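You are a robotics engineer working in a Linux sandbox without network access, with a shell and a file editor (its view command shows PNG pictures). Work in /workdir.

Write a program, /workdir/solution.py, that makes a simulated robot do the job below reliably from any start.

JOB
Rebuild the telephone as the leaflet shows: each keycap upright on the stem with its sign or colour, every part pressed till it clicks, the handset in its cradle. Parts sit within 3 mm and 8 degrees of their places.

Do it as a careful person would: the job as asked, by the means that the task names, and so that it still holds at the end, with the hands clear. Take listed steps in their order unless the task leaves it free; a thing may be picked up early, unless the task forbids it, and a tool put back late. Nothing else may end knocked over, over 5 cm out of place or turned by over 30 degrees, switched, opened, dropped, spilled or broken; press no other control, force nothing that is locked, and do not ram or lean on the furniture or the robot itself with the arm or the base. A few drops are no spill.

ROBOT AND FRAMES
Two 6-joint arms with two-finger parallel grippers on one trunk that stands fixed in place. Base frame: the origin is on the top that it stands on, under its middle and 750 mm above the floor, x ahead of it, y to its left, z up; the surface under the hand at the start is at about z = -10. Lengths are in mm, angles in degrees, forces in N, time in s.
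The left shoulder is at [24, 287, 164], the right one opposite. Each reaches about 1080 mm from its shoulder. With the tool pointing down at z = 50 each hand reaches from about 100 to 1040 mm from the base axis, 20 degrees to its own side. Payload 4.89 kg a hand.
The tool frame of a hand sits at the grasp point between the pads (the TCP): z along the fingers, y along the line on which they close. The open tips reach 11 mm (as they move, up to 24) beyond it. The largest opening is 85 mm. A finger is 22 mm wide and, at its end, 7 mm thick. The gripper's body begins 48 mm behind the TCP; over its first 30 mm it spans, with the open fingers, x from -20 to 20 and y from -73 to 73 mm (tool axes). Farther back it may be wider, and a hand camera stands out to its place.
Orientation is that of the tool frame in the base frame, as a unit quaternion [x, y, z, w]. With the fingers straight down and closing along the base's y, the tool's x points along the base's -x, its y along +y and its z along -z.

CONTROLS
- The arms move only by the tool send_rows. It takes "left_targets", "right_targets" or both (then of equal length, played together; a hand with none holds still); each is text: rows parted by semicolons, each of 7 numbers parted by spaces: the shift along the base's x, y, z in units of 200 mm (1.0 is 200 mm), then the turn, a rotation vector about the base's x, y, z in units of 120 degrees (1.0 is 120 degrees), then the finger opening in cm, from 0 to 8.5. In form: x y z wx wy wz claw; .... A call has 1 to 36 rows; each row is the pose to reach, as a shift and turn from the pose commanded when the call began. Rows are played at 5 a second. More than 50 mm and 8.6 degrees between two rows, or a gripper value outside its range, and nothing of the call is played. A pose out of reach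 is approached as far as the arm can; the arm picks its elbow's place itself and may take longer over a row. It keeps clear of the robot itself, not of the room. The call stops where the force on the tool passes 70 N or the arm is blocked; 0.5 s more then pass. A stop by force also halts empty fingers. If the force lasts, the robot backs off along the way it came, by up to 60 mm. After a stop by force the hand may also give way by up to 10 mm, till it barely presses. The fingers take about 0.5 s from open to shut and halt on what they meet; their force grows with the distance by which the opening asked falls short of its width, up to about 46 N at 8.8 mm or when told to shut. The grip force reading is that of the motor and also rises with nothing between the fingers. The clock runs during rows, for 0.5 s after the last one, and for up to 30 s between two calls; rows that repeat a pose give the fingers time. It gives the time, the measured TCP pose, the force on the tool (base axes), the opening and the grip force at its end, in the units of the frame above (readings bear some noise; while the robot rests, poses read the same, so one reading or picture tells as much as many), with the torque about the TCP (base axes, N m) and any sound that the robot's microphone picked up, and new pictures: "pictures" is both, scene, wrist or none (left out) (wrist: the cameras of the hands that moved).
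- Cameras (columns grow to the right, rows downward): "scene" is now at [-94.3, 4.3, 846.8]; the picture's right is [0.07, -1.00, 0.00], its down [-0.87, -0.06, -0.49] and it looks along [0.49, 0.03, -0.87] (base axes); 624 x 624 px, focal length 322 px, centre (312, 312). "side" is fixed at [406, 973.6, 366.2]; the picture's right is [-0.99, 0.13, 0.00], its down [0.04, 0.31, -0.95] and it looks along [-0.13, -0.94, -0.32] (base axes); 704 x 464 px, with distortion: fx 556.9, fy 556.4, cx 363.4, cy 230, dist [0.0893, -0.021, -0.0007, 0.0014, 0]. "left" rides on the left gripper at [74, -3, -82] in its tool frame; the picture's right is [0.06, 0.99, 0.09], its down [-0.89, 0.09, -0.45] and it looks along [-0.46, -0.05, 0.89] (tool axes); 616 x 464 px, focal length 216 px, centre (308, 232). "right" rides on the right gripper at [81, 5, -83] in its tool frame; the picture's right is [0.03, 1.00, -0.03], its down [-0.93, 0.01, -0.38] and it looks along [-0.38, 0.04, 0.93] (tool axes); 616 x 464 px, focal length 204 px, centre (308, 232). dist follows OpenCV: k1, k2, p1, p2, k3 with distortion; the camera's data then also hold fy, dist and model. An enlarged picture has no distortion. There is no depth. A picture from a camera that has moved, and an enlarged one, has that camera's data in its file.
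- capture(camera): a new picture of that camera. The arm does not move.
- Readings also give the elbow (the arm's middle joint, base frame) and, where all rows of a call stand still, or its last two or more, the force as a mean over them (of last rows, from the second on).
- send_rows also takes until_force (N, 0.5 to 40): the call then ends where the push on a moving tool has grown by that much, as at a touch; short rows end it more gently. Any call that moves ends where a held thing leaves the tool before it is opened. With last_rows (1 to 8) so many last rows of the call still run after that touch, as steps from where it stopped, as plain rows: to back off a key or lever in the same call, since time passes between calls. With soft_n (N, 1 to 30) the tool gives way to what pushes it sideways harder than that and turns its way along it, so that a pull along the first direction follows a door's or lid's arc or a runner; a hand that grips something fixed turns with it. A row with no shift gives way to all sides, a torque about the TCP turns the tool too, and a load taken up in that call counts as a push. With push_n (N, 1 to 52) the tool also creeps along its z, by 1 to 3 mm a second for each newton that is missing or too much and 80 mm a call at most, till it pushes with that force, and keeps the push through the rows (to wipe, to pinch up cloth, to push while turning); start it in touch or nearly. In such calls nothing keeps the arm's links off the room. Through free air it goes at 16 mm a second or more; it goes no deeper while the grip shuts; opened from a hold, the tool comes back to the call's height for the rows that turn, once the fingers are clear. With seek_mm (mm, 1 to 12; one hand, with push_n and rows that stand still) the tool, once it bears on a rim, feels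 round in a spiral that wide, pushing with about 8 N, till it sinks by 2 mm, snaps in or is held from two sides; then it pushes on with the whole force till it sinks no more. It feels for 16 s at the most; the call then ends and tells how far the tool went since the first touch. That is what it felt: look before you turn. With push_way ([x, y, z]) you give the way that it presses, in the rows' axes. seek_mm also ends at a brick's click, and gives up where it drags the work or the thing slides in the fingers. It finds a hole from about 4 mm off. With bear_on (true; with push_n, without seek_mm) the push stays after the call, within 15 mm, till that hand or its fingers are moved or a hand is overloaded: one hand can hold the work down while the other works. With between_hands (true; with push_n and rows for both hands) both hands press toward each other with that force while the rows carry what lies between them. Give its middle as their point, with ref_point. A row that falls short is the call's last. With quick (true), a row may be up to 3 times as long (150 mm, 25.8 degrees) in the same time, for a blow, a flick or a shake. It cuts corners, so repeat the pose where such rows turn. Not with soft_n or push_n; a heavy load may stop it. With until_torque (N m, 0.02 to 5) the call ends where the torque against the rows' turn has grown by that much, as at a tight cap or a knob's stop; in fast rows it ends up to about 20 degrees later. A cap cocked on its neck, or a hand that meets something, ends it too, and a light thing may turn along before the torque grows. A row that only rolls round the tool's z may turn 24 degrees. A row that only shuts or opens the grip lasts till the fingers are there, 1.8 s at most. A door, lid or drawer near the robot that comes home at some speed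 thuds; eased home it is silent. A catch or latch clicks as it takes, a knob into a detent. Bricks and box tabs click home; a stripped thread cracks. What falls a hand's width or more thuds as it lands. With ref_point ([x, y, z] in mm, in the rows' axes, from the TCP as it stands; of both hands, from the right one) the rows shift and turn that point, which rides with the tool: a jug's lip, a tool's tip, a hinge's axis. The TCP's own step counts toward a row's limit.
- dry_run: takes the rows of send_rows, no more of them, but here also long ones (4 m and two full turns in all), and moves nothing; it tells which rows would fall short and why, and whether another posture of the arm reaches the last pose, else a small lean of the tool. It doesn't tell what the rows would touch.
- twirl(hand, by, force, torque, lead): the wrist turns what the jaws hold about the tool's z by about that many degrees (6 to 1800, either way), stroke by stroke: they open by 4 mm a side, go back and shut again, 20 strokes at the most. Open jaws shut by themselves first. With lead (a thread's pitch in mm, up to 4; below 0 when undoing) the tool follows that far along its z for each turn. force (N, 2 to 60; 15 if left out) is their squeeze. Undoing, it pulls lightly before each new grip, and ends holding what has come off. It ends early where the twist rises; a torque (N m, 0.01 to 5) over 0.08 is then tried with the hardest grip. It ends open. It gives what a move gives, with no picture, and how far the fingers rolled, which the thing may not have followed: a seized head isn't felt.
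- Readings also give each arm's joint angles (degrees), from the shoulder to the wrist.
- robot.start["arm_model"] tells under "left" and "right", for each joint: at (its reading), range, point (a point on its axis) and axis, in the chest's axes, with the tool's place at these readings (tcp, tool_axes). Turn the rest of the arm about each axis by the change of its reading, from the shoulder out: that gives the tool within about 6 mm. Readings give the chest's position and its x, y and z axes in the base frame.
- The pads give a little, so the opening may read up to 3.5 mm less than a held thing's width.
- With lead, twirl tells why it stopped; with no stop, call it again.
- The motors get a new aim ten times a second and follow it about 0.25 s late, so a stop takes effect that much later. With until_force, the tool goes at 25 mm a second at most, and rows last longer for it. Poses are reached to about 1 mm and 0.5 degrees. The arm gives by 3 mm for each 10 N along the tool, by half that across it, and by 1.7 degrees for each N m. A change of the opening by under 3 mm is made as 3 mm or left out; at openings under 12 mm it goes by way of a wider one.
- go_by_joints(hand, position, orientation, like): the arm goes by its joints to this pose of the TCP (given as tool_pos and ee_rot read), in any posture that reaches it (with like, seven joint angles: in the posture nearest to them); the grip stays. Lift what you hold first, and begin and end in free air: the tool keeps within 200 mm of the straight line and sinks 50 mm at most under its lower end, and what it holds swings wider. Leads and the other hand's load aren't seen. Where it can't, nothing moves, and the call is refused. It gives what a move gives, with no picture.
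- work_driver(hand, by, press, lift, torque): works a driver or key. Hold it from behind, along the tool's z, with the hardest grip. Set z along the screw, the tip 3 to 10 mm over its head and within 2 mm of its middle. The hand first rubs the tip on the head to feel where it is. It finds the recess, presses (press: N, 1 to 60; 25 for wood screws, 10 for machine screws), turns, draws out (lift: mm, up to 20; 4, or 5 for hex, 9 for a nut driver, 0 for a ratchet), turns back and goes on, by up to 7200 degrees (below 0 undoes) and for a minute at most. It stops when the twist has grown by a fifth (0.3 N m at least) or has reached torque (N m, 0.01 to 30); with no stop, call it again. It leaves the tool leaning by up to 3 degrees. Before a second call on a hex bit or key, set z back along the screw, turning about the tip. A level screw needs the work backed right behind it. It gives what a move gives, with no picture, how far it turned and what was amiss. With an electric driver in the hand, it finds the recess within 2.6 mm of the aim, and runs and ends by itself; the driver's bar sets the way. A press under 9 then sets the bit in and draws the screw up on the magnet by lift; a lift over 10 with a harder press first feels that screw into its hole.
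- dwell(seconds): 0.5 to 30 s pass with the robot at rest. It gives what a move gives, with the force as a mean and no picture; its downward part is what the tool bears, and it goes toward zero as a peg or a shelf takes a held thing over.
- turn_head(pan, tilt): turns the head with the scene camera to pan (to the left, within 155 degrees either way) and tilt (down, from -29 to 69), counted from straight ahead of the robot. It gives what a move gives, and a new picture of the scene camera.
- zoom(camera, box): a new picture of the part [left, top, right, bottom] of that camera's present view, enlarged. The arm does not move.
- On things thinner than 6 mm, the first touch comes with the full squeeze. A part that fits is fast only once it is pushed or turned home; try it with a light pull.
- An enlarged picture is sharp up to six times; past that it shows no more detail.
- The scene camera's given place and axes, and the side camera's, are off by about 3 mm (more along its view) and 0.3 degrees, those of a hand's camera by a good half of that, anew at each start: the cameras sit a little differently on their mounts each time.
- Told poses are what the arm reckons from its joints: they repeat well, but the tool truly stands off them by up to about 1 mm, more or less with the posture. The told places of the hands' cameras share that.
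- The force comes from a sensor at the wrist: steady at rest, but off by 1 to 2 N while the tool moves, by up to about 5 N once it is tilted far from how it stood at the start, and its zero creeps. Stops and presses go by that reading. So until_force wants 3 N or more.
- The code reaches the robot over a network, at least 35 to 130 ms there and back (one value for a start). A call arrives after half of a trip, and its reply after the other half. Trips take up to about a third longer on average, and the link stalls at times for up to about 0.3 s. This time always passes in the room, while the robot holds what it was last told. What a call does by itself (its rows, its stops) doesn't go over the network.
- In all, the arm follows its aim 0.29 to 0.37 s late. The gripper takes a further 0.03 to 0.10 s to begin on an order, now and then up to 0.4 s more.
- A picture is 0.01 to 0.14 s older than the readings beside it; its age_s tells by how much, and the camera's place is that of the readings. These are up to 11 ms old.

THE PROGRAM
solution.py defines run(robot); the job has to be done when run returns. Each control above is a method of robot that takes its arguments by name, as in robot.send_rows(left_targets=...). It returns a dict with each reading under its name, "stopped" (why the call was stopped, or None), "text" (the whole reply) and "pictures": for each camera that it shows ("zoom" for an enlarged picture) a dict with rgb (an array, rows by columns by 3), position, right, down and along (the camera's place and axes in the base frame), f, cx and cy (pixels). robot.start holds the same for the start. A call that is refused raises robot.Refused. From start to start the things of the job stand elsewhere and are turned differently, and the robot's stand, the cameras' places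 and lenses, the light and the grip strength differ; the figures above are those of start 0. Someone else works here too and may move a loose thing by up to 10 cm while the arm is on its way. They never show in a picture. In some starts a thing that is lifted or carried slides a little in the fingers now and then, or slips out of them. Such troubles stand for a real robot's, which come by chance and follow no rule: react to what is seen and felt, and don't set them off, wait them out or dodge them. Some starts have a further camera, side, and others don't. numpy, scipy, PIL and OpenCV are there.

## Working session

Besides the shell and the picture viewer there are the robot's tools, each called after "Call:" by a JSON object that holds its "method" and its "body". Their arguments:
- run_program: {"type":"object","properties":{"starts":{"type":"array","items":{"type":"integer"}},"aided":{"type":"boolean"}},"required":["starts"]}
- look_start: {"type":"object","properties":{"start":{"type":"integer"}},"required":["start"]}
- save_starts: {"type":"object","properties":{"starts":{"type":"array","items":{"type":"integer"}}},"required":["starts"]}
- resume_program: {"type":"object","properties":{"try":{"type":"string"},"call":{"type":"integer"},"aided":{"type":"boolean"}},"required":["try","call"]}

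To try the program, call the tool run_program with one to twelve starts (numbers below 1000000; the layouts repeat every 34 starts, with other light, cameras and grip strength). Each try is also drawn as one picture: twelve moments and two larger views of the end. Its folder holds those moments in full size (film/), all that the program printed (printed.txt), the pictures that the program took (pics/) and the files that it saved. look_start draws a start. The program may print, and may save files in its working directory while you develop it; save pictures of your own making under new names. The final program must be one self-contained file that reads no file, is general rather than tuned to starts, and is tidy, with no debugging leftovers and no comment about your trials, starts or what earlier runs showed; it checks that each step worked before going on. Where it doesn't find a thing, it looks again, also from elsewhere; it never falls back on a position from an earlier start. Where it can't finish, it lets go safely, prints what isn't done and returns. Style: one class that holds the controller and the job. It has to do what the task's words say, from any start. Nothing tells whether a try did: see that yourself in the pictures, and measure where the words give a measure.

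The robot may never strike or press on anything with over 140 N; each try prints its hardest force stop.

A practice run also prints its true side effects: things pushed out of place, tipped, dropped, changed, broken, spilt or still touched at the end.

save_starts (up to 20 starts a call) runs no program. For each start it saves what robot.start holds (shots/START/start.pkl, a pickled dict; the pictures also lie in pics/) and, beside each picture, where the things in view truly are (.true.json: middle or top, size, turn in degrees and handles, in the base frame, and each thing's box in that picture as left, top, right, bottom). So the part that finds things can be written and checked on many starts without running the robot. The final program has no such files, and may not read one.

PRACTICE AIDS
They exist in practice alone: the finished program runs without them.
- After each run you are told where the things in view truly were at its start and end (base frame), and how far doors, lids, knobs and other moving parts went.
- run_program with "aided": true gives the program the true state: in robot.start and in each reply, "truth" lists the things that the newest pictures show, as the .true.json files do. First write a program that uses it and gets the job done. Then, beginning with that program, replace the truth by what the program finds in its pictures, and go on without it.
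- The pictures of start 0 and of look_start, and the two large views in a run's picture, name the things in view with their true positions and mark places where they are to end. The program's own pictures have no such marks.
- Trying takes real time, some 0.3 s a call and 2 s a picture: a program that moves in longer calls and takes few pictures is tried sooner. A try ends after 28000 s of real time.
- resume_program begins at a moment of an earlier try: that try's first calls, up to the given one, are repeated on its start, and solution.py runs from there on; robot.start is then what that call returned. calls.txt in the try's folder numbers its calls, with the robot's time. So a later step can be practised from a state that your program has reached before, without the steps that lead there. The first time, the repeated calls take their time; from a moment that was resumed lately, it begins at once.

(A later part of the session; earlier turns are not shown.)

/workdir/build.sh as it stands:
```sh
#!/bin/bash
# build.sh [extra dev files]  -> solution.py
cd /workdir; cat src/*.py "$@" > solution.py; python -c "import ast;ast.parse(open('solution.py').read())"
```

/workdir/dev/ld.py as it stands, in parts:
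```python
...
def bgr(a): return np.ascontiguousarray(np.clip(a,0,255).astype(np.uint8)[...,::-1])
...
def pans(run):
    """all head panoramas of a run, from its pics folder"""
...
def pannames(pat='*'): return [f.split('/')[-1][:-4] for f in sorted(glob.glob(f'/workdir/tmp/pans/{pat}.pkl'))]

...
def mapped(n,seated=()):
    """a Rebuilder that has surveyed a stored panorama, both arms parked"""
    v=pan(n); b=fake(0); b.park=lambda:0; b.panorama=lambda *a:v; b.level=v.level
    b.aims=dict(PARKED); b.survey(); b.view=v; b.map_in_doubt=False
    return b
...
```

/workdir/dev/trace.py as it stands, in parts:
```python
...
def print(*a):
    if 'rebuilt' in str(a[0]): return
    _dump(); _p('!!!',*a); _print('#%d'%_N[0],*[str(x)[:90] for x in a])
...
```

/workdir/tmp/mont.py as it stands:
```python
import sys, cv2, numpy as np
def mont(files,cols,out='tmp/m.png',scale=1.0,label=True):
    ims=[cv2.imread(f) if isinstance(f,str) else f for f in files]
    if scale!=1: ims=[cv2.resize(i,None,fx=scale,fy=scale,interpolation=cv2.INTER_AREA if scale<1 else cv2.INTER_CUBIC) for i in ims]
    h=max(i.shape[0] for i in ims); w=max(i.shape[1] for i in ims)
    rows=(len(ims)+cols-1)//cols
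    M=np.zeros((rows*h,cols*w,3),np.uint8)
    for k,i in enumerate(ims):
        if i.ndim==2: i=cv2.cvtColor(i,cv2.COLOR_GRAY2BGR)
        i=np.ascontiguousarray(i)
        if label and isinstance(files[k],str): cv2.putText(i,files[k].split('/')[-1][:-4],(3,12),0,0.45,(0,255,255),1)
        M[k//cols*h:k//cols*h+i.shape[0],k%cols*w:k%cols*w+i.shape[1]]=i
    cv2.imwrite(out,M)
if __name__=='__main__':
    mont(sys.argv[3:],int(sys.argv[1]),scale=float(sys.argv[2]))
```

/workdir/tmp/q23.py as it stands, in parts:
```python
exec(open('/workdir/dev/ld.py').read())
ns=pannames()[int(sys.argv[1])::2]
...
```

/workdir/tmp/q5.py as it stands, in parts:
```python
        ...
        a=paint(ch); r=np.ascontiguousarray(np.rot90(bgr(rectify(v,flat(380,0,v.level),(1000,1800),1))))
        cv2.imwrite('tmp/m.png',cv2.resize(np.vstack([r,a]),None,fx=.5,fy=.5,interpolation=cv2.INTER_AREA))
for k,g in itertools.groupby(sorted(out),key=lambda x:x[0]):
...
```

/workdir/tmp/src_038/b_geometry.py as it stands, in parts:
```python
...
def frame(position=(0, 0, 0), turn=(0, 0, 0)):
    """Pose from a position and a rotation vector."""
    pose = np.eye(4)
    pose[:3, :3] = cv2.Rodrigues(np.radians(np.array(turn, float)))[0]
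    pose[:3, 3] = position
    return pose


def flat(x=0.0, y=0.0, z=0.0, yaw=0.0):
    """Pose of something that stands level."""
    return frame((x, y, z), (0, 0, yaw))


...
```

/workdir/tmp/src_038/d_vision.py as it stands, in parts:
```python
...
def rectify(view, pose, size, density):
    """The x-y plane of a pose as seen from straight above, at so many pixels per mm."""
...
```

Call:
{"method": "run_program", "body": {"starts": [23,4], "aided": true}}

```text
start 23: the program ran to its end; ended at 152 s after 111 calls; force stops 0; side effects: none; picture: runs/040_start23/film.png
truly, at the start (base frame, mm): telephone base middle [280.0, 35.0, 13.0], turned -96.0 degrees; washed handset middle [295.0, 437.0, 10.0], turned 9.0 degrees; one keycap middle [406.0, -79.0, 0.0], turned 17.0 degrees; two keycap middle [404.0, -205.0, 0.0], turned 67.0 degrees; three keycap middle [106.0, -141.0, 0.0], turned -20.0 degrees; four keycap middle [428.0, -122.0, 0.0], turned -54.0 degrees; five keycap middle [116.0, 196.0, 0.0], turned 154.0 degrees; six keycap middle [164.0, 381.0, 0.0], turned -17.0 degrees; seven keycap middle [89.0, 244.0, 0.0], turned -146.0 degrees; eight keycap middle [208.0, -118.0, 0.0], turned -65.0 degrees; nine keycap middle [307.0, 244.0, 0.0], turned 137.0 degrees; star keycap middle [46.0, -148.0, 0.0], turned 132.0 degrees; zero keycap middle [35.0, 96.0, 0.0], turned -85.0 degrees; hash keycap middle [138.0, -70.0, 0.0], turned -135.0 degrees; help keycap middle [184.0, 294.0, 0.0], turned -12.0 degrees; reception keycap middle [334.0, 298.0, 0.0], turned 114.0 degrees
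truly, at the end (base frame, mm): telephone base middle [278.0, 36.0, 13.0], turned -97.0 degrees; washed handset middle [295.0, 437.0, 10.0], turned 9.0 degrees; one keycap middle [406.0, -79.0, 0.0], turned 17.0 degrees; two keycap middle [404.0, -205.0, 0.0], turned 67.0 degrees; three keycap middle [106.0, -141.0, 0.0], turned -20.0 degrees; four keycap middle [428.0, -122.0, 0.0], turned -54.0 degrees; five keycap middle [116.0, 196.0, 0.0], turned 154.0 degrees; six keycap middle [164.0, 381.0, 0.0], turned -17.0 degrees; seven keycap middle [89.0, 244.0, 0.0], turned -146.0 degrees; eight keycap middle [208.0, -118.0, 0.0], turned -65.0 degrees; nine keycap middle [307.0, 244.0, 0.0], turned 137.0 degrees; star keycap middle [46.0, -148.0, 0.0], turned 132.0 degrees; zero keycap middle [35.0, 96.0, 0.0], turned -85.0 degrees; hash keycap middle [138.0, -70.0, 0.0], turned -135.0 degrees; help keycap middle [336.0, 34.0, 31.0], turned -97.0 degrees; reception keycap middle [334.0, 298.0, 0.0], turned 114.0 degrees
room 41.7903678434228 (274.4 -0.8 24.4|-96.5) (231.1 24.2 24.4|-111.5)
want (231.1 24.2 24.4|-111.5) got (232.3 22.2 24.4|-111.1)
want (274.4 -0.8 24.4|-96.5) got (271.8 0.0 24.4|-97.3)
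seated 1 t=152 real=151 cpu=33

start 4: the program ran to its end; ended at 151 s after 113 calls; force stops 0; side effects: none; picture: runs/040_start4/film.png
truly, at the start (base frame, mm): telephone base middle [297.0, 10.0, 16.0], turned 15.0 degrees; washed handset middle [231.0, 369.0, 13.0], turned -91.0 degrees; one keycap middle [256.0, -358.0, 2.0], turned -78.0 degrees; two keycap middle [431.0, -270.0, 2.0], turned -143.0 degrees; three keycap middle [247.0, 199.0, 2.0], turned 23.0 degrees; four keycap middle [429.0, 263.0, 2.0], turned 129.0 degrees; five keycap middle [224.0, 148.0, 2.0], turned -175.0 degrees; six keycap middle [197.0, 256.0, 2.0], turned -19.0 degrees; seven keycap middle [153.0, -46.0, 2.0], turned -128.0 degrees; eight keycap middle [150.0, -155.0, 2.0], turned 68.0 degrees; nine keycap middle [393.0, 181.0, 2.0], turned -7.0 degrees; star keycap middle [321.0, -205.0, 2.0], turned 50.0 degrees; zero keycap middle [310.0, -170.0, 2.0], turned -43.0 degrees; hash keycap middle [135.0, 19.0, 2.0], turned -82.0 degrees; help keycap middle [11.0, 99.0, 2.0], turned -15.0 degrees; reception keycap middle [169.0, 206.0, 2.0], turned 48.0 degrees
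truly, at the end (base frame, mm): telephone base middle [299.0, 8.0, 16.0], turned 14.0 degrees; washed handset middle [231.0, 369.0, 13.0], turned -91.0 degrees; one keycap middle [256.0, -358.0, 2.0], turned -78.0 degrees; two keycap middle [431.0, -270.0, 2.0], turned -143.0 degrees; three keycap middle [247.0, 199.0, 2.0], turned 23.0 degrees; four keycap middle [429.0, 263.0, 2.0], turned 129.0 degrees; five keycap middle [224.0, 148.0, 2.0], turned -175.0 degrees; six keycap middle [197.0, 256.0, 2.0], turned -19.0 degrees; seven keycap middle [153.0, -46.0, 2.0], turned -128.0 degrees; eight keycap middle [150.0, -155.0, 2.0], turned 68.0 degrees; nine keycap middle [393.0, 181.0, 2.0], turned -7.0 degrees; star keycap middle [321.0, -205.0, 2.0], turned 50.0 degrees; zero keycap middle [310.0, -170.0, 2.0], turned -43.0 degrees; hash keycap middle [135.0, 19.0, 2.0], turned -82.0 degrees; help keycap middle [279.0, 65.0, 35.0], turned 14.0 degrees; reception keycap middle [169.0, 206.0, 2.0], turned 48.0 degrees
room 21.3262781445723 (335.1 16.4 28.5|14.5) (360.1 -26.9 28.5|-0.5)
want (360.1 -26.9 28.5|-0.5) got (359.1 -25.4 28.5|0.2)
want (335.1 16.4 28.5|14.5) got (335.6 14.9 28.5|13.9)
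seated 1 t=151 real=154 cpu=39
```

```bash
cd /workdir && export OMP_NUM_THREADS=1 OPENBLAS_NUM_THREADS=1 && rm -rf runs/040*/pics; ./build.sh; cat > tmp/q26.py <<'EOF'
exec(open('/workdir/dev/ld.py').read())
ims=[];brd=[]
for n in pannames('03[3-9]*_0'):
    k=int(n.split('start')[1].split('_')[0])
    if n[:3] in('038','039','034') and k%34 in (21,23,24,25,26,3): continue
    try: b=mapped(n)
    except Exception as e: print(n,e); continue
    edge,w=b.leaflet
    im=rectify(b.view,edge@frame(turn=(0,-64,0))@flat(170,0,0,-90),(w,345),1.0)
    im=cv2.resize(bgr(im),(330,250)); cv2.putText(im,str(k),(2,12),0,.45,(0,0,255)); ims.append(im)
    im=bgr(1.3*rectify(b.view,b.phone@flat(0,-8),(130*b.scale,180*b.scale),1.3/b.scale)); im=cv2.resize(im,(169,234)); cv2.putText(im,str(k),(2,12),0,.45,(0,0,255)); brd.append(im)
print(len(ims))
pickle.dump((ims,brd),open('tmp/leaf.pkl','wb'))
mont(brd,9); import shutil; shutil.copy('tmp/m.png','tmp/m2.png')
mont(ims,5)
EOF
timeout 570 python tmp/q26.py
```

```text
26
```

View /workdir/tmp/m.png

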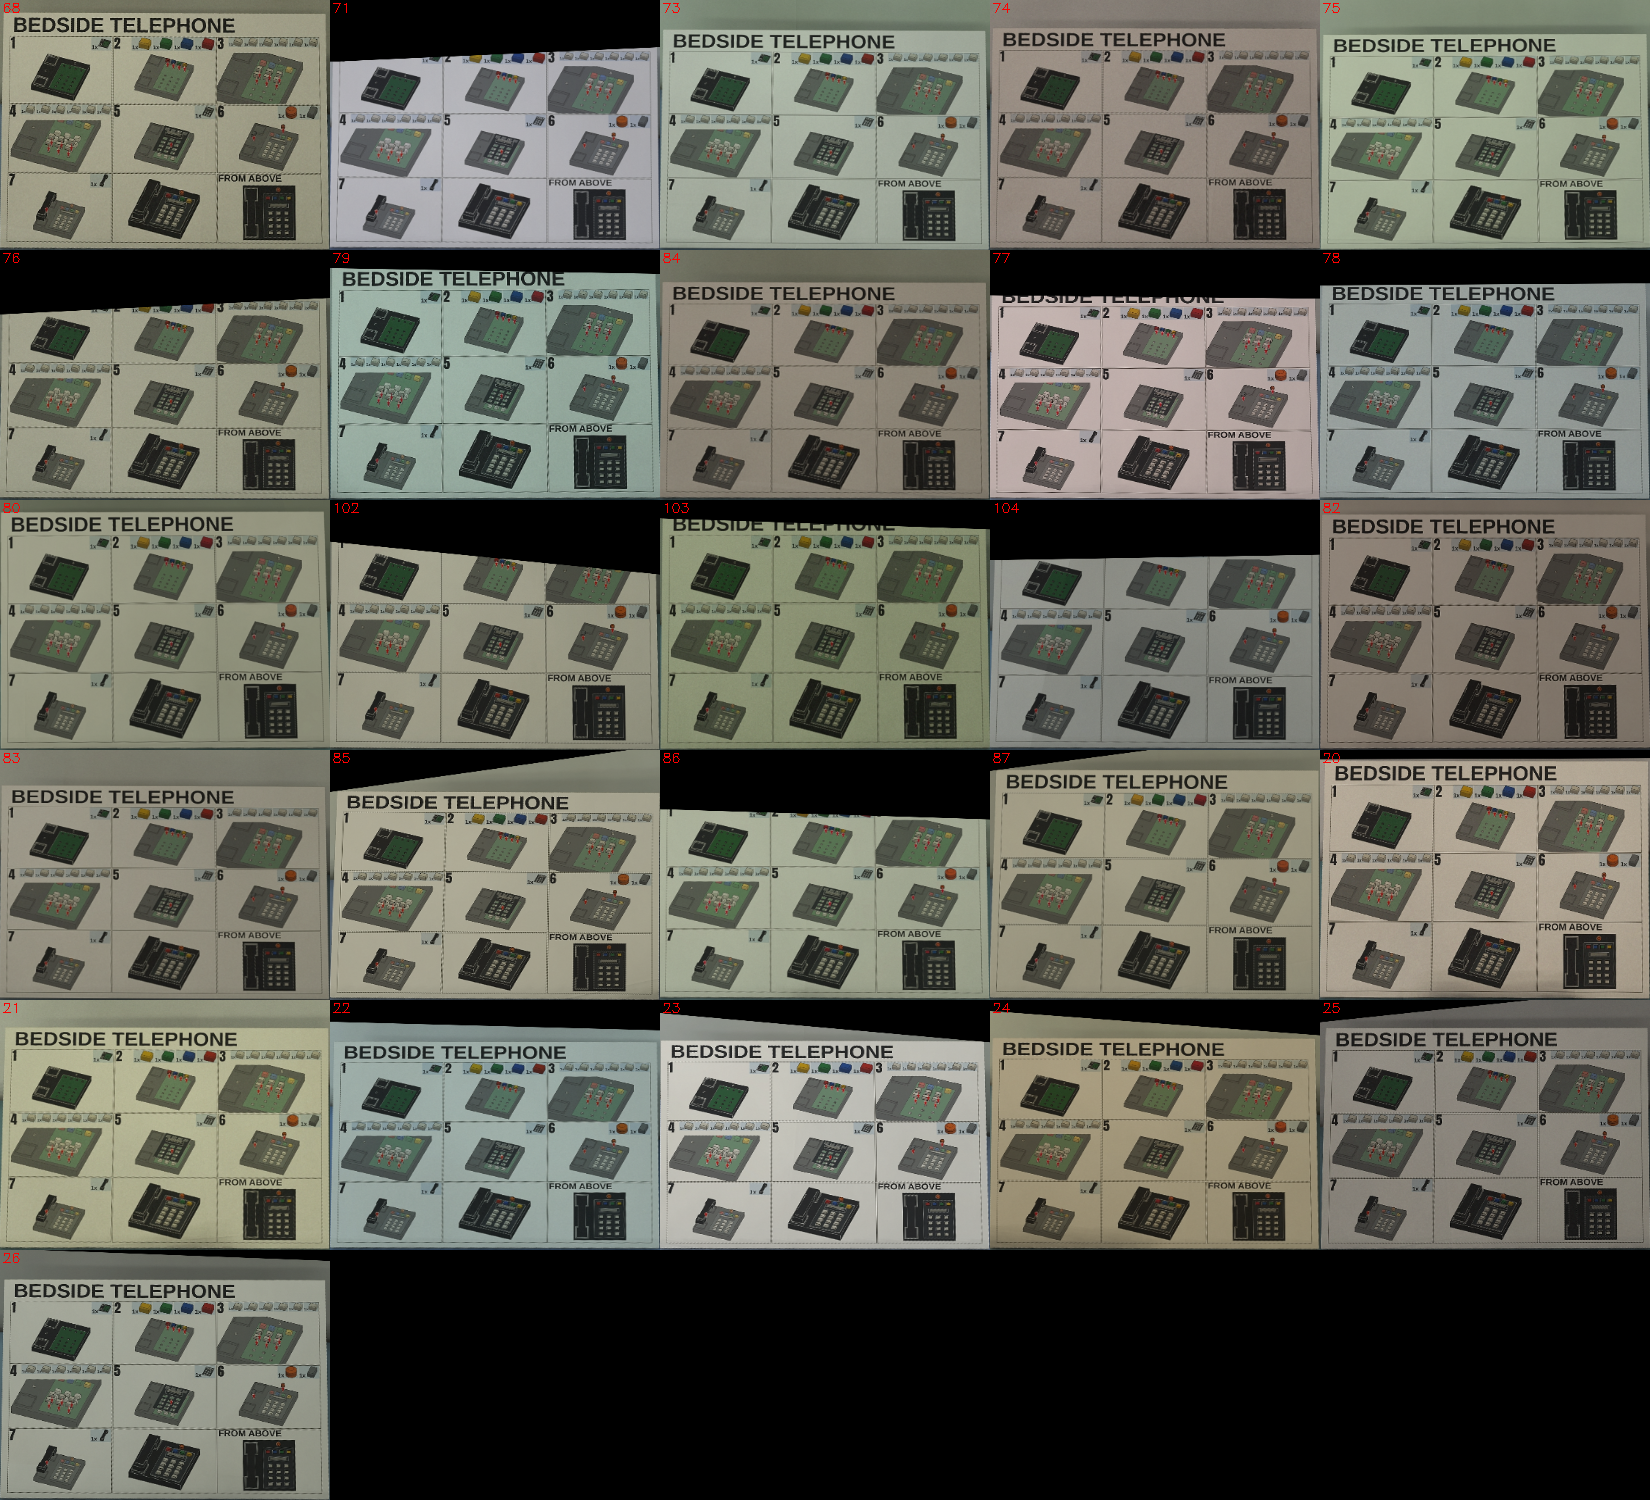

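View /workdir/tmp/m2.png

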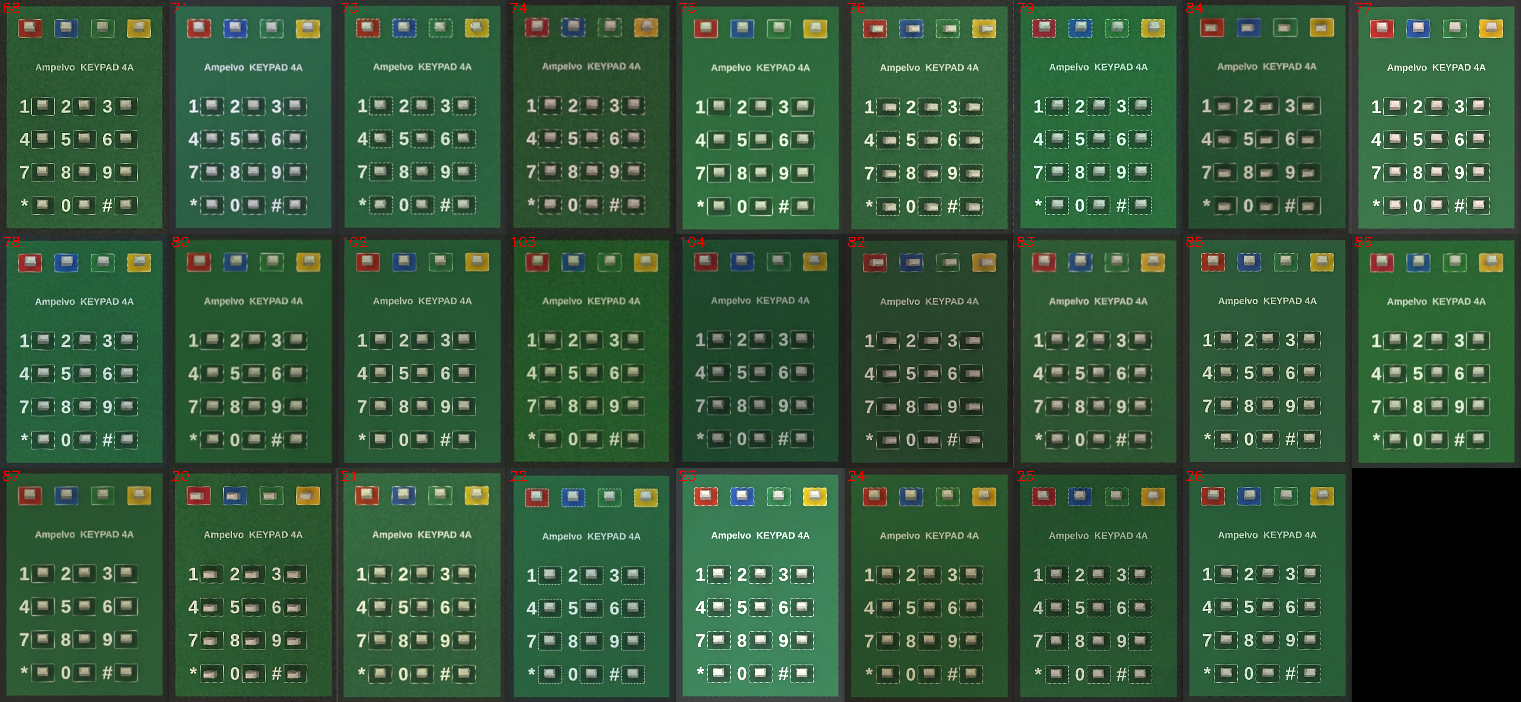

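Call:
{"method": "run_program", "body": {"starts": [27,28,29,30,31,32,33]}}

```text
start 27: the program ran to its end; ended at 621 s after 406 calls; force stops 0; side effects: none; picture: runs/041_start27/film.png
truly, at the start (base frame, mm): telephone base middle [335.0, 146.0, 17.0], turned -91.0 degrees; washed handset middle [466.0, 516.0, 14.0], turned -89.0 degrees; one keycap middle [249.0, 342.0, 3.0], turned 121.0 degrees; two keycap middle [314.0, 4.0, 3.0], turned 103.0 degrees; three keycap middle [231.0, 314.0, 3.0], turned 139.0 degrees; four keycap middle [416.0, -13.0, 3.0], turned 99.0 degrees; five keycap middle [276.0, 520.0, 3.0], turned 104.0 degrees; six keycap middle [149.0, 347.0, 3.0], turned -108.0 degrees; seven keycap middle [166.0, 42.0, 3.0], turned -57.0 degrees; eight keycap middle [261.0, -163.0, 3.0], turned 51.0 degrees; nine keycap middle [84.0, -35.0, 3.0], turned -52.0 degrees; star keycap middle [188.0, 534.0, 3.0], turned -134.0 degrees; zero keycap middle [176.0, 180.0, 3.0], turned -83.0 degrees; hash keycap middle [292.0, -27.0, 3.0], turned -87.0 degrees; help keycap middle [206.0, -3.0, 3.0], turned 24.0 degrees; reception keycap middle [354.0, 316.0, 3.0], turned -25.0 degrees
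truly, at the end (base frame, mm): telephone base middle [335.0, 147.0, 17.0], turned -91.0 degrees; washed handset middle [336.0, 220.0, 46.0], turned -91.0 degrees; one keycap middle [333.0, 141.0, 36.0], turned -90.0 degrees; two keycap middle [332.0, 109.0, 36.0], turned -91.0 degrees; three keycap middle [332.0, 76.0, 36.0], turned -90.0 degrees; four keycap middle [307.0, 142.0, 36.0], turned -90.0 degrees; five keycap middle [306.0, 109.0, 36.0], turned -91.0 degrees; six keycap middle [306.0, 77.0, 36.0], turned -90.0 degrees; seven keycap middle [281.0, 142.0, 36.0], turned -90.0 degrees; eight keycap middle [281.0, 109.0, 36.0], turned -90.0 degrees; nine keycap middle [280.0, 77.0, 36.0], turned -91.0 degrees; star keycap middle [255.0, 142.0, 36.0], turned -91.0 degrees; zero keycap middle [255.0, 110.0, 36.0], turned -91.0 degrees; hash keycap middle [254.0, 77.0, 36.0], turned -91.0 degrees; help keycap middle [394.0, 151.0, 36.0], turned -91.0 degrees; reception keycap middle [394.0, 123.0, 36.0], turned -91.0 degrees
face plate: it has slipped out of the fingers
The telephone is rebuilt.

start 28: the program ran to its end; ended at 648 s after 426 calls; force stops 0; side effects: none; picture: runs/041_start28/film.png
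truly, at the start (base frame, mm): telephone base middle [340.0, 109.0, 21.0], turned 102.0 degrees; washed handset middle [386.0, 464.0, 17.0], turned 105.0 degrees; one keycap middle [237.0, 543.0, 6.0], turned -3.0 degrees; two keycap middle [105.0, 69.0, 6.0], turned -170.0 degrees; three keycap middle [128.0, -64.0, 6.0], turned 171.0 degrees; four keycap middle [175.0, 10.0, 6.0], turned 11.0 degrees; five keycap middle [215.0, 404.0, 6.0], turned -63.0 degrees; six keycap middle [450.0, -71.0, 6.0], turned -53.0 degrees; seven keycap middle [1.0, 265.0, 6.0], turned 22.0 degrees; eight keycap middle [271.0, 394.0, 6.0], turned -158.0 degrees; nine keycap middle [207.0, -158.0, 6.0], turned 166.0 degrees; star keycap middle [228.0, -68.0, 6.0], turned 125.0 degrees; zero keycap middle [244.0, -166.0, 6.0], turned 51.0 degrees; hash keycap middle [352.0, -75.0, 6.0], turned 58.0 degrees; help keycap middle [63.0, 66.0, 6.0], turned 164.0 degrees; reception keycap middle [105.0, 126.0, 6.0], turned -146.0 degrees
truly, at the end (base frame, mm): telephone base middle [340.0, 111.0, 21.0], turned 101.0 degrees; washed handset middle [355.0, 35.0, 52.0], turned -79.0 degrees; one keycap middle [341.0, 117.0, 41.0], turned 102.0 degrees; two keycap middle [334.0, 151.0, 41.0], turned 101.0 degrees; three keycap middle [328.0, 185.0, 41.0], turned 101.0 degrees; four keycap middle [368.0, 122.0, 41.0], turned 102.0 degrees; five keycap middle [361.0, 156.0, 41.0], turned 101.0 degrees; six keycap middle [355.0, 190.0, 41.0], turned 102.0 degrees; eight keycap middle [389.0, 162.0, 41.0], turned 101.0 degrees; nine keycap middle [382.0, 196.0, 41.0], turned 101.0 degrees; star keycap middle [422.0, 133.0, 41.0], turned 101.0 degrees; zero keycap middle [416.0, 167.0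, 41.0], turned 101.0 degrees; hash keycap middle [409.0, 201.0, 41.0], turned 101.0 degrees; help keycap middle [280.0, 94.0, 41.0], turned 101.0 degrees; reception keycap middle [274.0, 123.0, 41.0], turned 101.0 degrees; housekeeping keycap middle [268.0, 153.0, 41.0], turned 101.0 degrees
9: it has slid in the fingers
handset: it has slipped out of the fingers
The telephone is rebuilt.

start 29: the program ran to its end; ended at 584 s after 385 calls; force stops 0; side effects: none; picture: runs/041_start29/film.png
truly, at the start (base frame, mm): telephone base middle [350.0, 17.0, 13.0], turned -96.0 degrees; washed handset middle [297.0, 455.0, 10.0], turned 58.0 degrees; one keycap middle [322.0, -133.0, -1.0], turned -160.0 degrees; two keycap middle [251.0, -224.0, -1.0], turned 169.0 degrees; three keycap middle [70.0, -84.0, -1.0], turned 121.0 degrees; four keycap middle [220.0, 222.0, -1.0], turned -92.0 degrees; five keycap middle [359.0, -216.0, -1.0], turned -172.0 degrees; six keycap middle [361.0, 226.0, -1.0], turned 20.0 degrees; seven keycap middle [164.0, 309.0, -1.0], turned -158.0 degrees; eight keycap middle [162.0, -118.0, -1.0], turned 127.0 degrees; nine keycap middle [506.0, -89.0, -1.0], turned -93.0 degrees; star keycap middle [99.0, -275.0, -1.0], turned 159.0 degrees; zero keycap middle [464.0, -175.0, -1.0], turned -93.0 degrees; hash keycap middle [47.0, 229.0, -1.0], turned -53.0 degrees; help keycap middle [177.0, -26.0, -1.0], turned -30.0 degrees; reception keycap middle [395.0, -129.0, -1.0], turned 31.0 degrees
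truly, at the end (base frame, mm): telephone base middle [346.0, 17.0, 13.0], turned -96.0 degrees; washed handset middle [355.0, 90.0, 43.0], turned 84.0 degrees; one keycap middle [344.0, 12.0, 32.0], turned -95.0 degrees; two keycap middle [340.0, -21.0, 32.0], turned -96.0 degrees; three keycap middle [337.0, -53.0, 32.0], turned -96.0 degrees; four keycap middle [318.0, 15.0, 32.0], turned -96.0 degrees; five keycap middle [314.0, -18.0, 32.0], turned -97.0 degrees; six keycap middle [311.0, -50.0, 32.0], turned -96.0 degrees; seven keycap middle [292.0, 18.0, 32.0], turned -96.0 degrees; eight keycap middle [288.0, -15.0, 32.0], turned -95.0 degrees; nine keycap middle [285.0, -48.0, 32.0], turned -96.0 degrees; star keycap middle [266.0, 20.0, 32.0], turned -96.0 degrees; zero keycap middle [262.0, -12.0, 32.0], turned -97.0 degrees; hash keycap middle [259.0, -45.0, 32.0], turned -96.0 degrees; help keycap middle [406.0, 16.0, 32.0], turned -96.0 degrees; reception keycap middle [403.0, -13.0, 32.0], turned -96.0 degrees
The telephone is rebuilt.

start 30: the program ran to its end; ended at 2155 s after 1587 calls; force stops 0; side effects: none; picture: runs/041_start30/film.png
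truly, at the start (base frame, mm): telephone base middle [366.0, 102.0, 15.0], turned -2.0 degrees; washed handset middle [463.0, 415.0, 12.0], turned 64.0 degrees; one keycap middle [208.0, 447.0, 1.0], turned -162.0 degrees; two keycap middle [196.0, -45.0, 1.0], turned -34.0 degrees; three keycap middle [137.0, -55.0, 1.0], turned -89.0 degrees; four keycap middle [231.0, 290.0, 1.0], turned 157.0 degrees; five keycap middle [268.0, 544.0, 1.0], turned 23.0 degrees; six keycap middle [146.0, 149.0, 1.0], turned -166.0 degrees; seven keycap middle [86.0, 20.0, 1.0], turned 35.0 degrees; eight keycap middle [203.0, 88.0, 1.0], turned 31.0 degrees; nine keycap middle [259.0, 264.0, 1.0], turned 69.0 degrees; star keycap middle [511.0, 209.0, 1.0], turned 159.0 degrees; zero keycap middle [141.0, 188.0, 1.0], turned 94.0 degrees; hash keycap middle [216.0, 140.0, 1.0], turned -151.0 degrees; help keycap middle [357.0, -208.0, 1.0], turned 59.0 degrees; reception keycap middle [456.0, -113.0, 1.0], turned 160.0 degrees
truly, at the end (base frame, mm): telephone base middle [331.0, 100.0, 20.0], turned 12.0 degrees; washed handset middle [463.0, 415.0, 12.0], turned 64.0 degrees; one keycap middle [338.0, 99.0, 39.0], turned 12.0 degrees; two keycap middle [370.0, 106.0, 37.0], turned 11.0 degrees; three keycap middle [402.0, 112.0, 35.0], turned 12.0 degrees; four keycap middle [343.0, 74.0, 39.0], turned 11.0 degrees; five keycap middle [375.0, 80.0, 37.0], turned 11.0 degrees; six keycap middle [407.0, 87.0, 35.0], turned 12.0 degrees; seven keycap middle [348.0, 48.0, 39.0], turned 12.0 degrees; eight keycap middle [440.0, -120.0, 1.0], turned 0.0 degrees; nine keycap middle [412.0, 61.0, 35.0], turned 11.0 degrees; star keycap middle [353.0, 23.0, 39.0], turned 11.0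 degrees; zero keycap middle [385.0, 29.0, 37.0], turned 12.0 degrees; hash keycap middle [203.0, 158.0, 1.0], turned -143.0 degrees; help keycap middle [315.0, 157.0, 40.0], turned 12.0 degrees; reception keycap middle [343.0, 163.0, 38.0], turned 12.0 degrees
8: it is not where it was
0: the telephone is not where it was
0: it does not slip onto its seat
0: the telephone is not where it was
7: it has slid in the fingers
8: no hand can get at it
8: it has slid in the fingers
#: it is nowhere to be seen
#: it is nowhere to be seen
#: it is nowhere to be seen
8: it does not slip onto its seat
0: the telephone is not where it was
0: the telephone is not where it was
8: it does not slip onto its seat
8: it does not slip onto its seat
#: no hand can get at it
#: there is no free way
#: it is nowhere to be seen
8: it does not slip onto its seat
8: it does not slip onto its seat
8: it does not slip onto its seat
Not mounted: 8, #, face plate, knob, hook cap, handset.

start 31: the program ran to its end; ended at 620 s after 429 calls; force stops 0; side effects: none; picture: runs/041_start31/film.png
truly, at the start (base frame, mm): telephone base middle [342.0, 23.0, 15.0], turned -99.0 degrees; washed handset middle [262.0, 461.0, 12.0], turned -20.0 degrees; one keycap middle [337.0, -229.0, 1.0], turned -100.0 degrees; two keycap middle [169.0, 288.0, 1.0], turned -14.0 degrees; three keycap middle [387.0, -192.0, 1.0], turned -146.0 degrees; four keycap middle [427.0, -158.0, 1.0], turned 101.0 degrees; five keycap middle [206.0, -113.0, 1.0], turned -179.0 degrees; six keycap middle [113.0, 73.0, 1.0], turned 163.0 degrees; seven keycap middle [558.0, 312.0, 1.0], turned -25.0 degrees; eight keycap middle [203.0, -223.0, 1.0], turned 125.0 degrees; nine keycap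 middle [225.0, 221.0, 1.0], turned -83.0 degrees; star keycap middle [425.0, -310.0, 1.0], turned 56.0 degrees; zero keycap middle [359.0, 208.0, 1.0], turned 88.0 degrees; hash keycap middle [132.0, 16.0, 1.0], turned -108.0 degrees; help keycap middle [526.0, 247.0, 1.0], turned -140.0 degrees; reception keycap middle [431.0, 161.0, 1.0], turned 56.0 degrees
truly, at the end (base frame, mm): telephone base middle [341.0, 24.0, 15.0], turned -99.0 degrees; washed handset middle [353.0, 100.0, 46.0], turned -99.0 degrees; one keycap middle [338.0, 19.0, 35.0], turned -98.0 degrees; two keycap middle [332.0, -15.0, 35.0], turned -99.0 degrees; three keycap middle [327.0, -49.0, 35.0], turned -99.0 degrees; four keycap middle [310.0, 23.0, 35.0], turned -99.0 degrees; five keycap middle [305.0, -11.0, 35.0], turned -99.0 degrees; six keycap middle [300.0, -45.0, 35.0], turned -97.0 degrees; seven keycap middle [283.0, 27.0, 35.0], turned -99.0 degrees; eight keycap middle [278.0, -7.0, 35.0], turned -98.0 degrees; nine keycap middle [273.0, -41.0, 35.0], turned -99.0 degrees; star keycap middle [256.0, 31.0, 35.0], turned -99.0 degrees; zero keycap middle [251.0, -3.0, 35.0], turned -99.0 degrees; hash keycap middle [246.0, -37.0, 35.0], turned -99.0 degrees; help keycap middle [403.0, 19.0, 35.0], turned -99.0 degrees; reception keycap middle [398.0, -10.0, 35.0], turned -99.0 degrees
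face plate: it does not slip onto its seat
The telephone is rebuilt.

start 32: the program ran to its end; ended at 647 s after 439 calls; force stops 1, the hardest at 70 N; side effects: none; picture: runs/041_start32/film.png
truly, at the start (base frame, mm): telephone base middle [276.0, 137.0, 16.0], turned -78.0 degrees; washed handset middle [220.0, 512.0, 13.0], turned 113.0 degrees; one keycap middle [296.0, -8.0, 3.0], turned -117.0 degrees; two keycap middle [282.0, -82.0, 3.0], turned 159.0 degrees; three keycap middle [125.0, -73.0, 3.0], turned -95.0 degrees; four keycap middle [-36.0, 256.0, 3.0], turned 126.0 degrees; five keycap middle [465.0, 352.0, 3.0], turned 140.0 degrees; six keycap middle [66.0, -140.0, 3.0], turned -107.0 degrees; seven keycap middle [165.0, 13.0, 3.0], turned -173.0 degrees; eight keycap middle [452.0, 392.0, 3.0], turned 70.0 degrees; nine keycap middle [214.0, 258.0, 3.0], turned 114.0 degrees; star keycap middle [335.0, -50.0, 3.0], turned 18.0 degrees; zero keycap middle [129.0, 88.0, 3.0], turned -99.0 degrees; hash keycap middle [101.0, 261.0, 3.0], turned -145.0 degrees; help keycap middle [225.0, -62.0, 3.0], turned -15.0 degrees; reception keycap middle [137.0, -6.0, 3.0], turned -148.0 degrees
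truly, at the end (base frame, mm): telephone base middle [275.0, 141.0, 16.0], turned -79.0 degrees; washed handset middle [263.0, 207.0, 43.0], turned 101.0 degrees; one keycap middle [274.0, 136.0, 33.0], turned -78.0 degrees; two keycap middle [280.0, 107.0, 33.0], turned -79.0 degrees; three keycap middle [286.0, 77.0, 33.0], turned -79.0 degrees; four keycap middle [251.0, 131.0, 33.0], turned -79.0 degrees; five keycap middle [256.0, 102.0, 33.0], turned -78.0 degrees; six keycap middle [262.0, 73.0, 33.0], turned -78.0 degrees; seven keycap middle [227.0, 127.0, 33.0], turned -79.0 degrees; eight keycap middle [233.0, 97.0, 33.0], turned -78.0 degrees; nine keycap middle [239.0, 68.0, 33.0], turned -78.0 degrees; star keycap middle [204.0, 122.0, 33.0], turned -79.0 degrees; zero keycap middle [210.0, 93.0, 33.0], turned -79.0 degrees; hash keycap middle [216.0, 63.0, 33.0], turned -79.0 degrees; help keycap middle [327.0, 156.0, 33.0], turned -79.0 degrees; reception keycap middle [332.0, 130.0, 33.0], turned -79.0 degrees
HELP: stopped in row 1 (right hand): the force on the tool passed its limit at 70 N (the readings are from after the stop); the commanded pose is now the measured one
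handset: it has slipped out of the fingers
The telephone is rebuilt.

start 33: the program ran to its end; ended at 518 s after 358 calls; force stops 0; side effects: none; picture: runs/041_start33/film.png
truly, at the start (base frame, mm): telephone base middle [328.0, 102.0, 14.0], turned -91.0 degrees; washed handset middle [300.0, 430.0, 11.0], turned 80.0 degrees; one keycap middle [303.0, -98.0, 0.0], turned -56.0 degrees; two keycap middle [450.0, -88.0, 0.0], turned -47.0 degrees; three keycap middle [44.0, 229.0, 0.0], turned 67.0 degrees; four keycap middle [253.0, -119.0, 0.0], turned 101.0 degrees; five keycap middle [279.0, -183.0, 0.0], turned -44.0 degrees; six keycap middle [175.0, 115.0, 0.0], turned 4.0 degrees; seven keycap middle [196.0, -143.0, 0.0], turned -29.0 degrees; eight keycap middle [399.0, -57.0, 0.0], turned 132.0 degrees; nine keycap middle [321.0, 349.0, 0.0], turned 57.0 degrees; star keycap middle [260.0, 244.0, 0.0], turned 42.0 degrees; zero keycap middle [130.0, 148.0, 0.0], turned 78.0 degrees; hash keycap middle [224.0, -255.0, 0.0], turned -63.0 degrees; help keycap middle [241.0, -182.0, 0.0], turned -70.0 degrees; reception keycap middle [253.0, 332.0, 0.0], turned -136.0 degrees
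truly, at the end (base frame, mm): telephone base middle [327.0, 103.0, 14.0], turned -91.0 degrees; washed handset middle [329.0, 176.0, 43.0], turned 89.0 degrees; one keycap middle [325.0, 98.0, 33.0], turned -91.0 degrees; two keycap middle [325.0, 65.0, 33.0], turned -91.0 degrees; three keycap middle [324.0, 33.0, 33.0], turned -91.0 degrees; four keycap middle [299.0, 98.0, 33.0], turned -91.0 degrees; five keycap middle [299.0, 66.0, 33.0], turned -91.0 degrees; six keycap middle [298.0, 34.0, 33.0], turned -90.0 degrees; seven keycap middle [274.0, 99.0, 33.0], turned -91.0 degrees; eight keycap middle [273.0, 66.0, 33.0], turned -91.0 degrees; nine keycap middle [272.0, 34.0, 33.0], turned -90.0 degrees; star keycap middle [248.0, 99.0, 33.0], turned -92.0 degrees; zero keycap middle [247.0, 67.0, 33.0], turned -91.0 degrees; hash keycap middle [247.0, 35.0, 33.0], turned -91.0 degrees; help keycap middle [386.0, 107.0, 33.0], turned -91.0 degrees; reception keycap middle [385.0, 79.0, 33.0], turned -91.0 degrees
The telephone is rebuilt.
```

```bash
cd /workdir && cp solution.py tmp/final_041.py && export OMP_NUM_THREADS=1 OPENBLAS_NUM_THREADS=1 && ls runs/041_start32 runs/041_start32/film; grep -n -B8 -A4 'passed its limit' runs/041_start32/calls.txt | cut -c1-260; head -3 runs/041_start32/calls.txt | cut -c1-200
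```

```text
runs/041_start32:
calls.txt
film
film.png
pics
printed.txt
solution.py

runs/041_start32/film:
00_0s.png
01_35s.png
02_59s.png
03_95s.png
04_121s.png
05_150s.png
06_191s.png
07_243s.png
08_305s.png
09_421s.png
10_524s.png
11_647s.png
1 1.9 s send_rows
2 3.8 s send_rows
3 8.9 s send_rows
```

View /workdir/runs/041_start30/film.png

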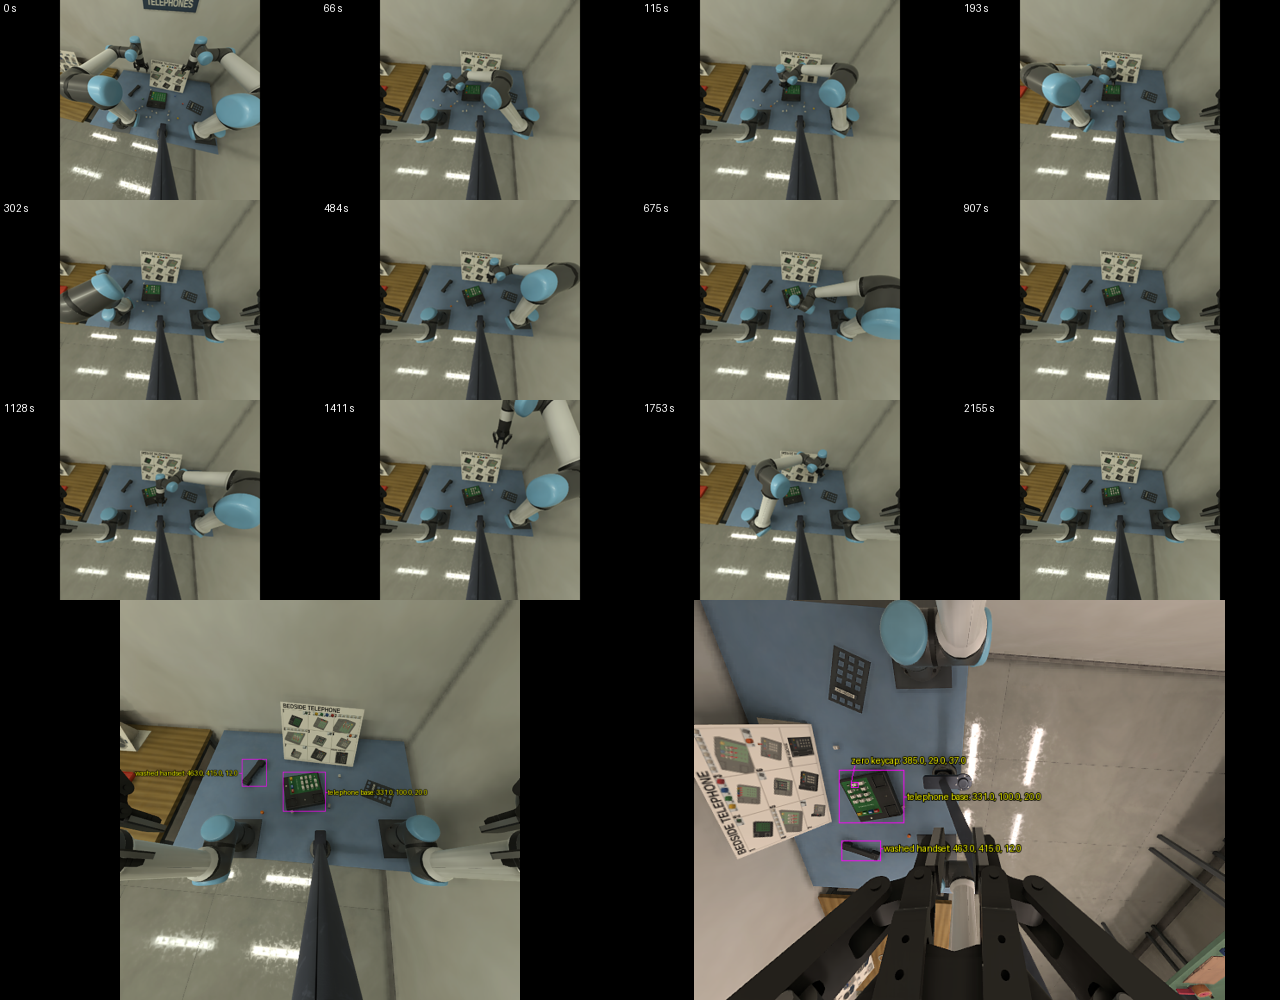

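```bash
cd /workdir && export OMP_NUM_THREADS=1 OPENBLAS_NUM_THREADS=1 && cat dev/mkpans.py; grep -n -i 'stop\|force' runs/041_start32/calls.txt | head; cat > tmp/q27.py <<'EOF'
exec(open('/workdir/dev/ld.py').read())
P=pans('041_start30'); print(len(P)); ims=[]
for i,p in enumerate(P):
    v=p()
    im=np.ascontiguousarray(np.rot90(bgr(1.4*rectify(v,flat(290,80,0),(440,440),.75)))); cv2.putText(im,str(i),(2,14),0,.5,(0,0,255)); ims.append(im)
mont(ims[:20],5)
EOF
python tmp/q27.py
```

```text
# store head panoramas of runs in tmp/pans/, with level and scale
exec(open('/workdir/dev/ld.py').read())
import os,re
os.makedirs('/workdir/tmp/pans',exist_ok=True)
for a in sys.argv[1:]:
  for d in sorted(glob.glob(f'/workdir/runs/{a}*/log.txt')):
    r=d.split('/')[3]; log=open(d).read()
    m=re.search(r's (\S+) level (\S+)',log)
    for k,p in enumerate(pans(r)[:4]):
        v=p(); v.rgb=cv2.imencode('.png',v.rgb)[1]; v.scale,v.level=map(float,m.groups()) if m else (1,-5)
        pickle.dump(v,open(f'/workdir/tmp/pans/{r}_{k}.pkl','wb'))
20
```

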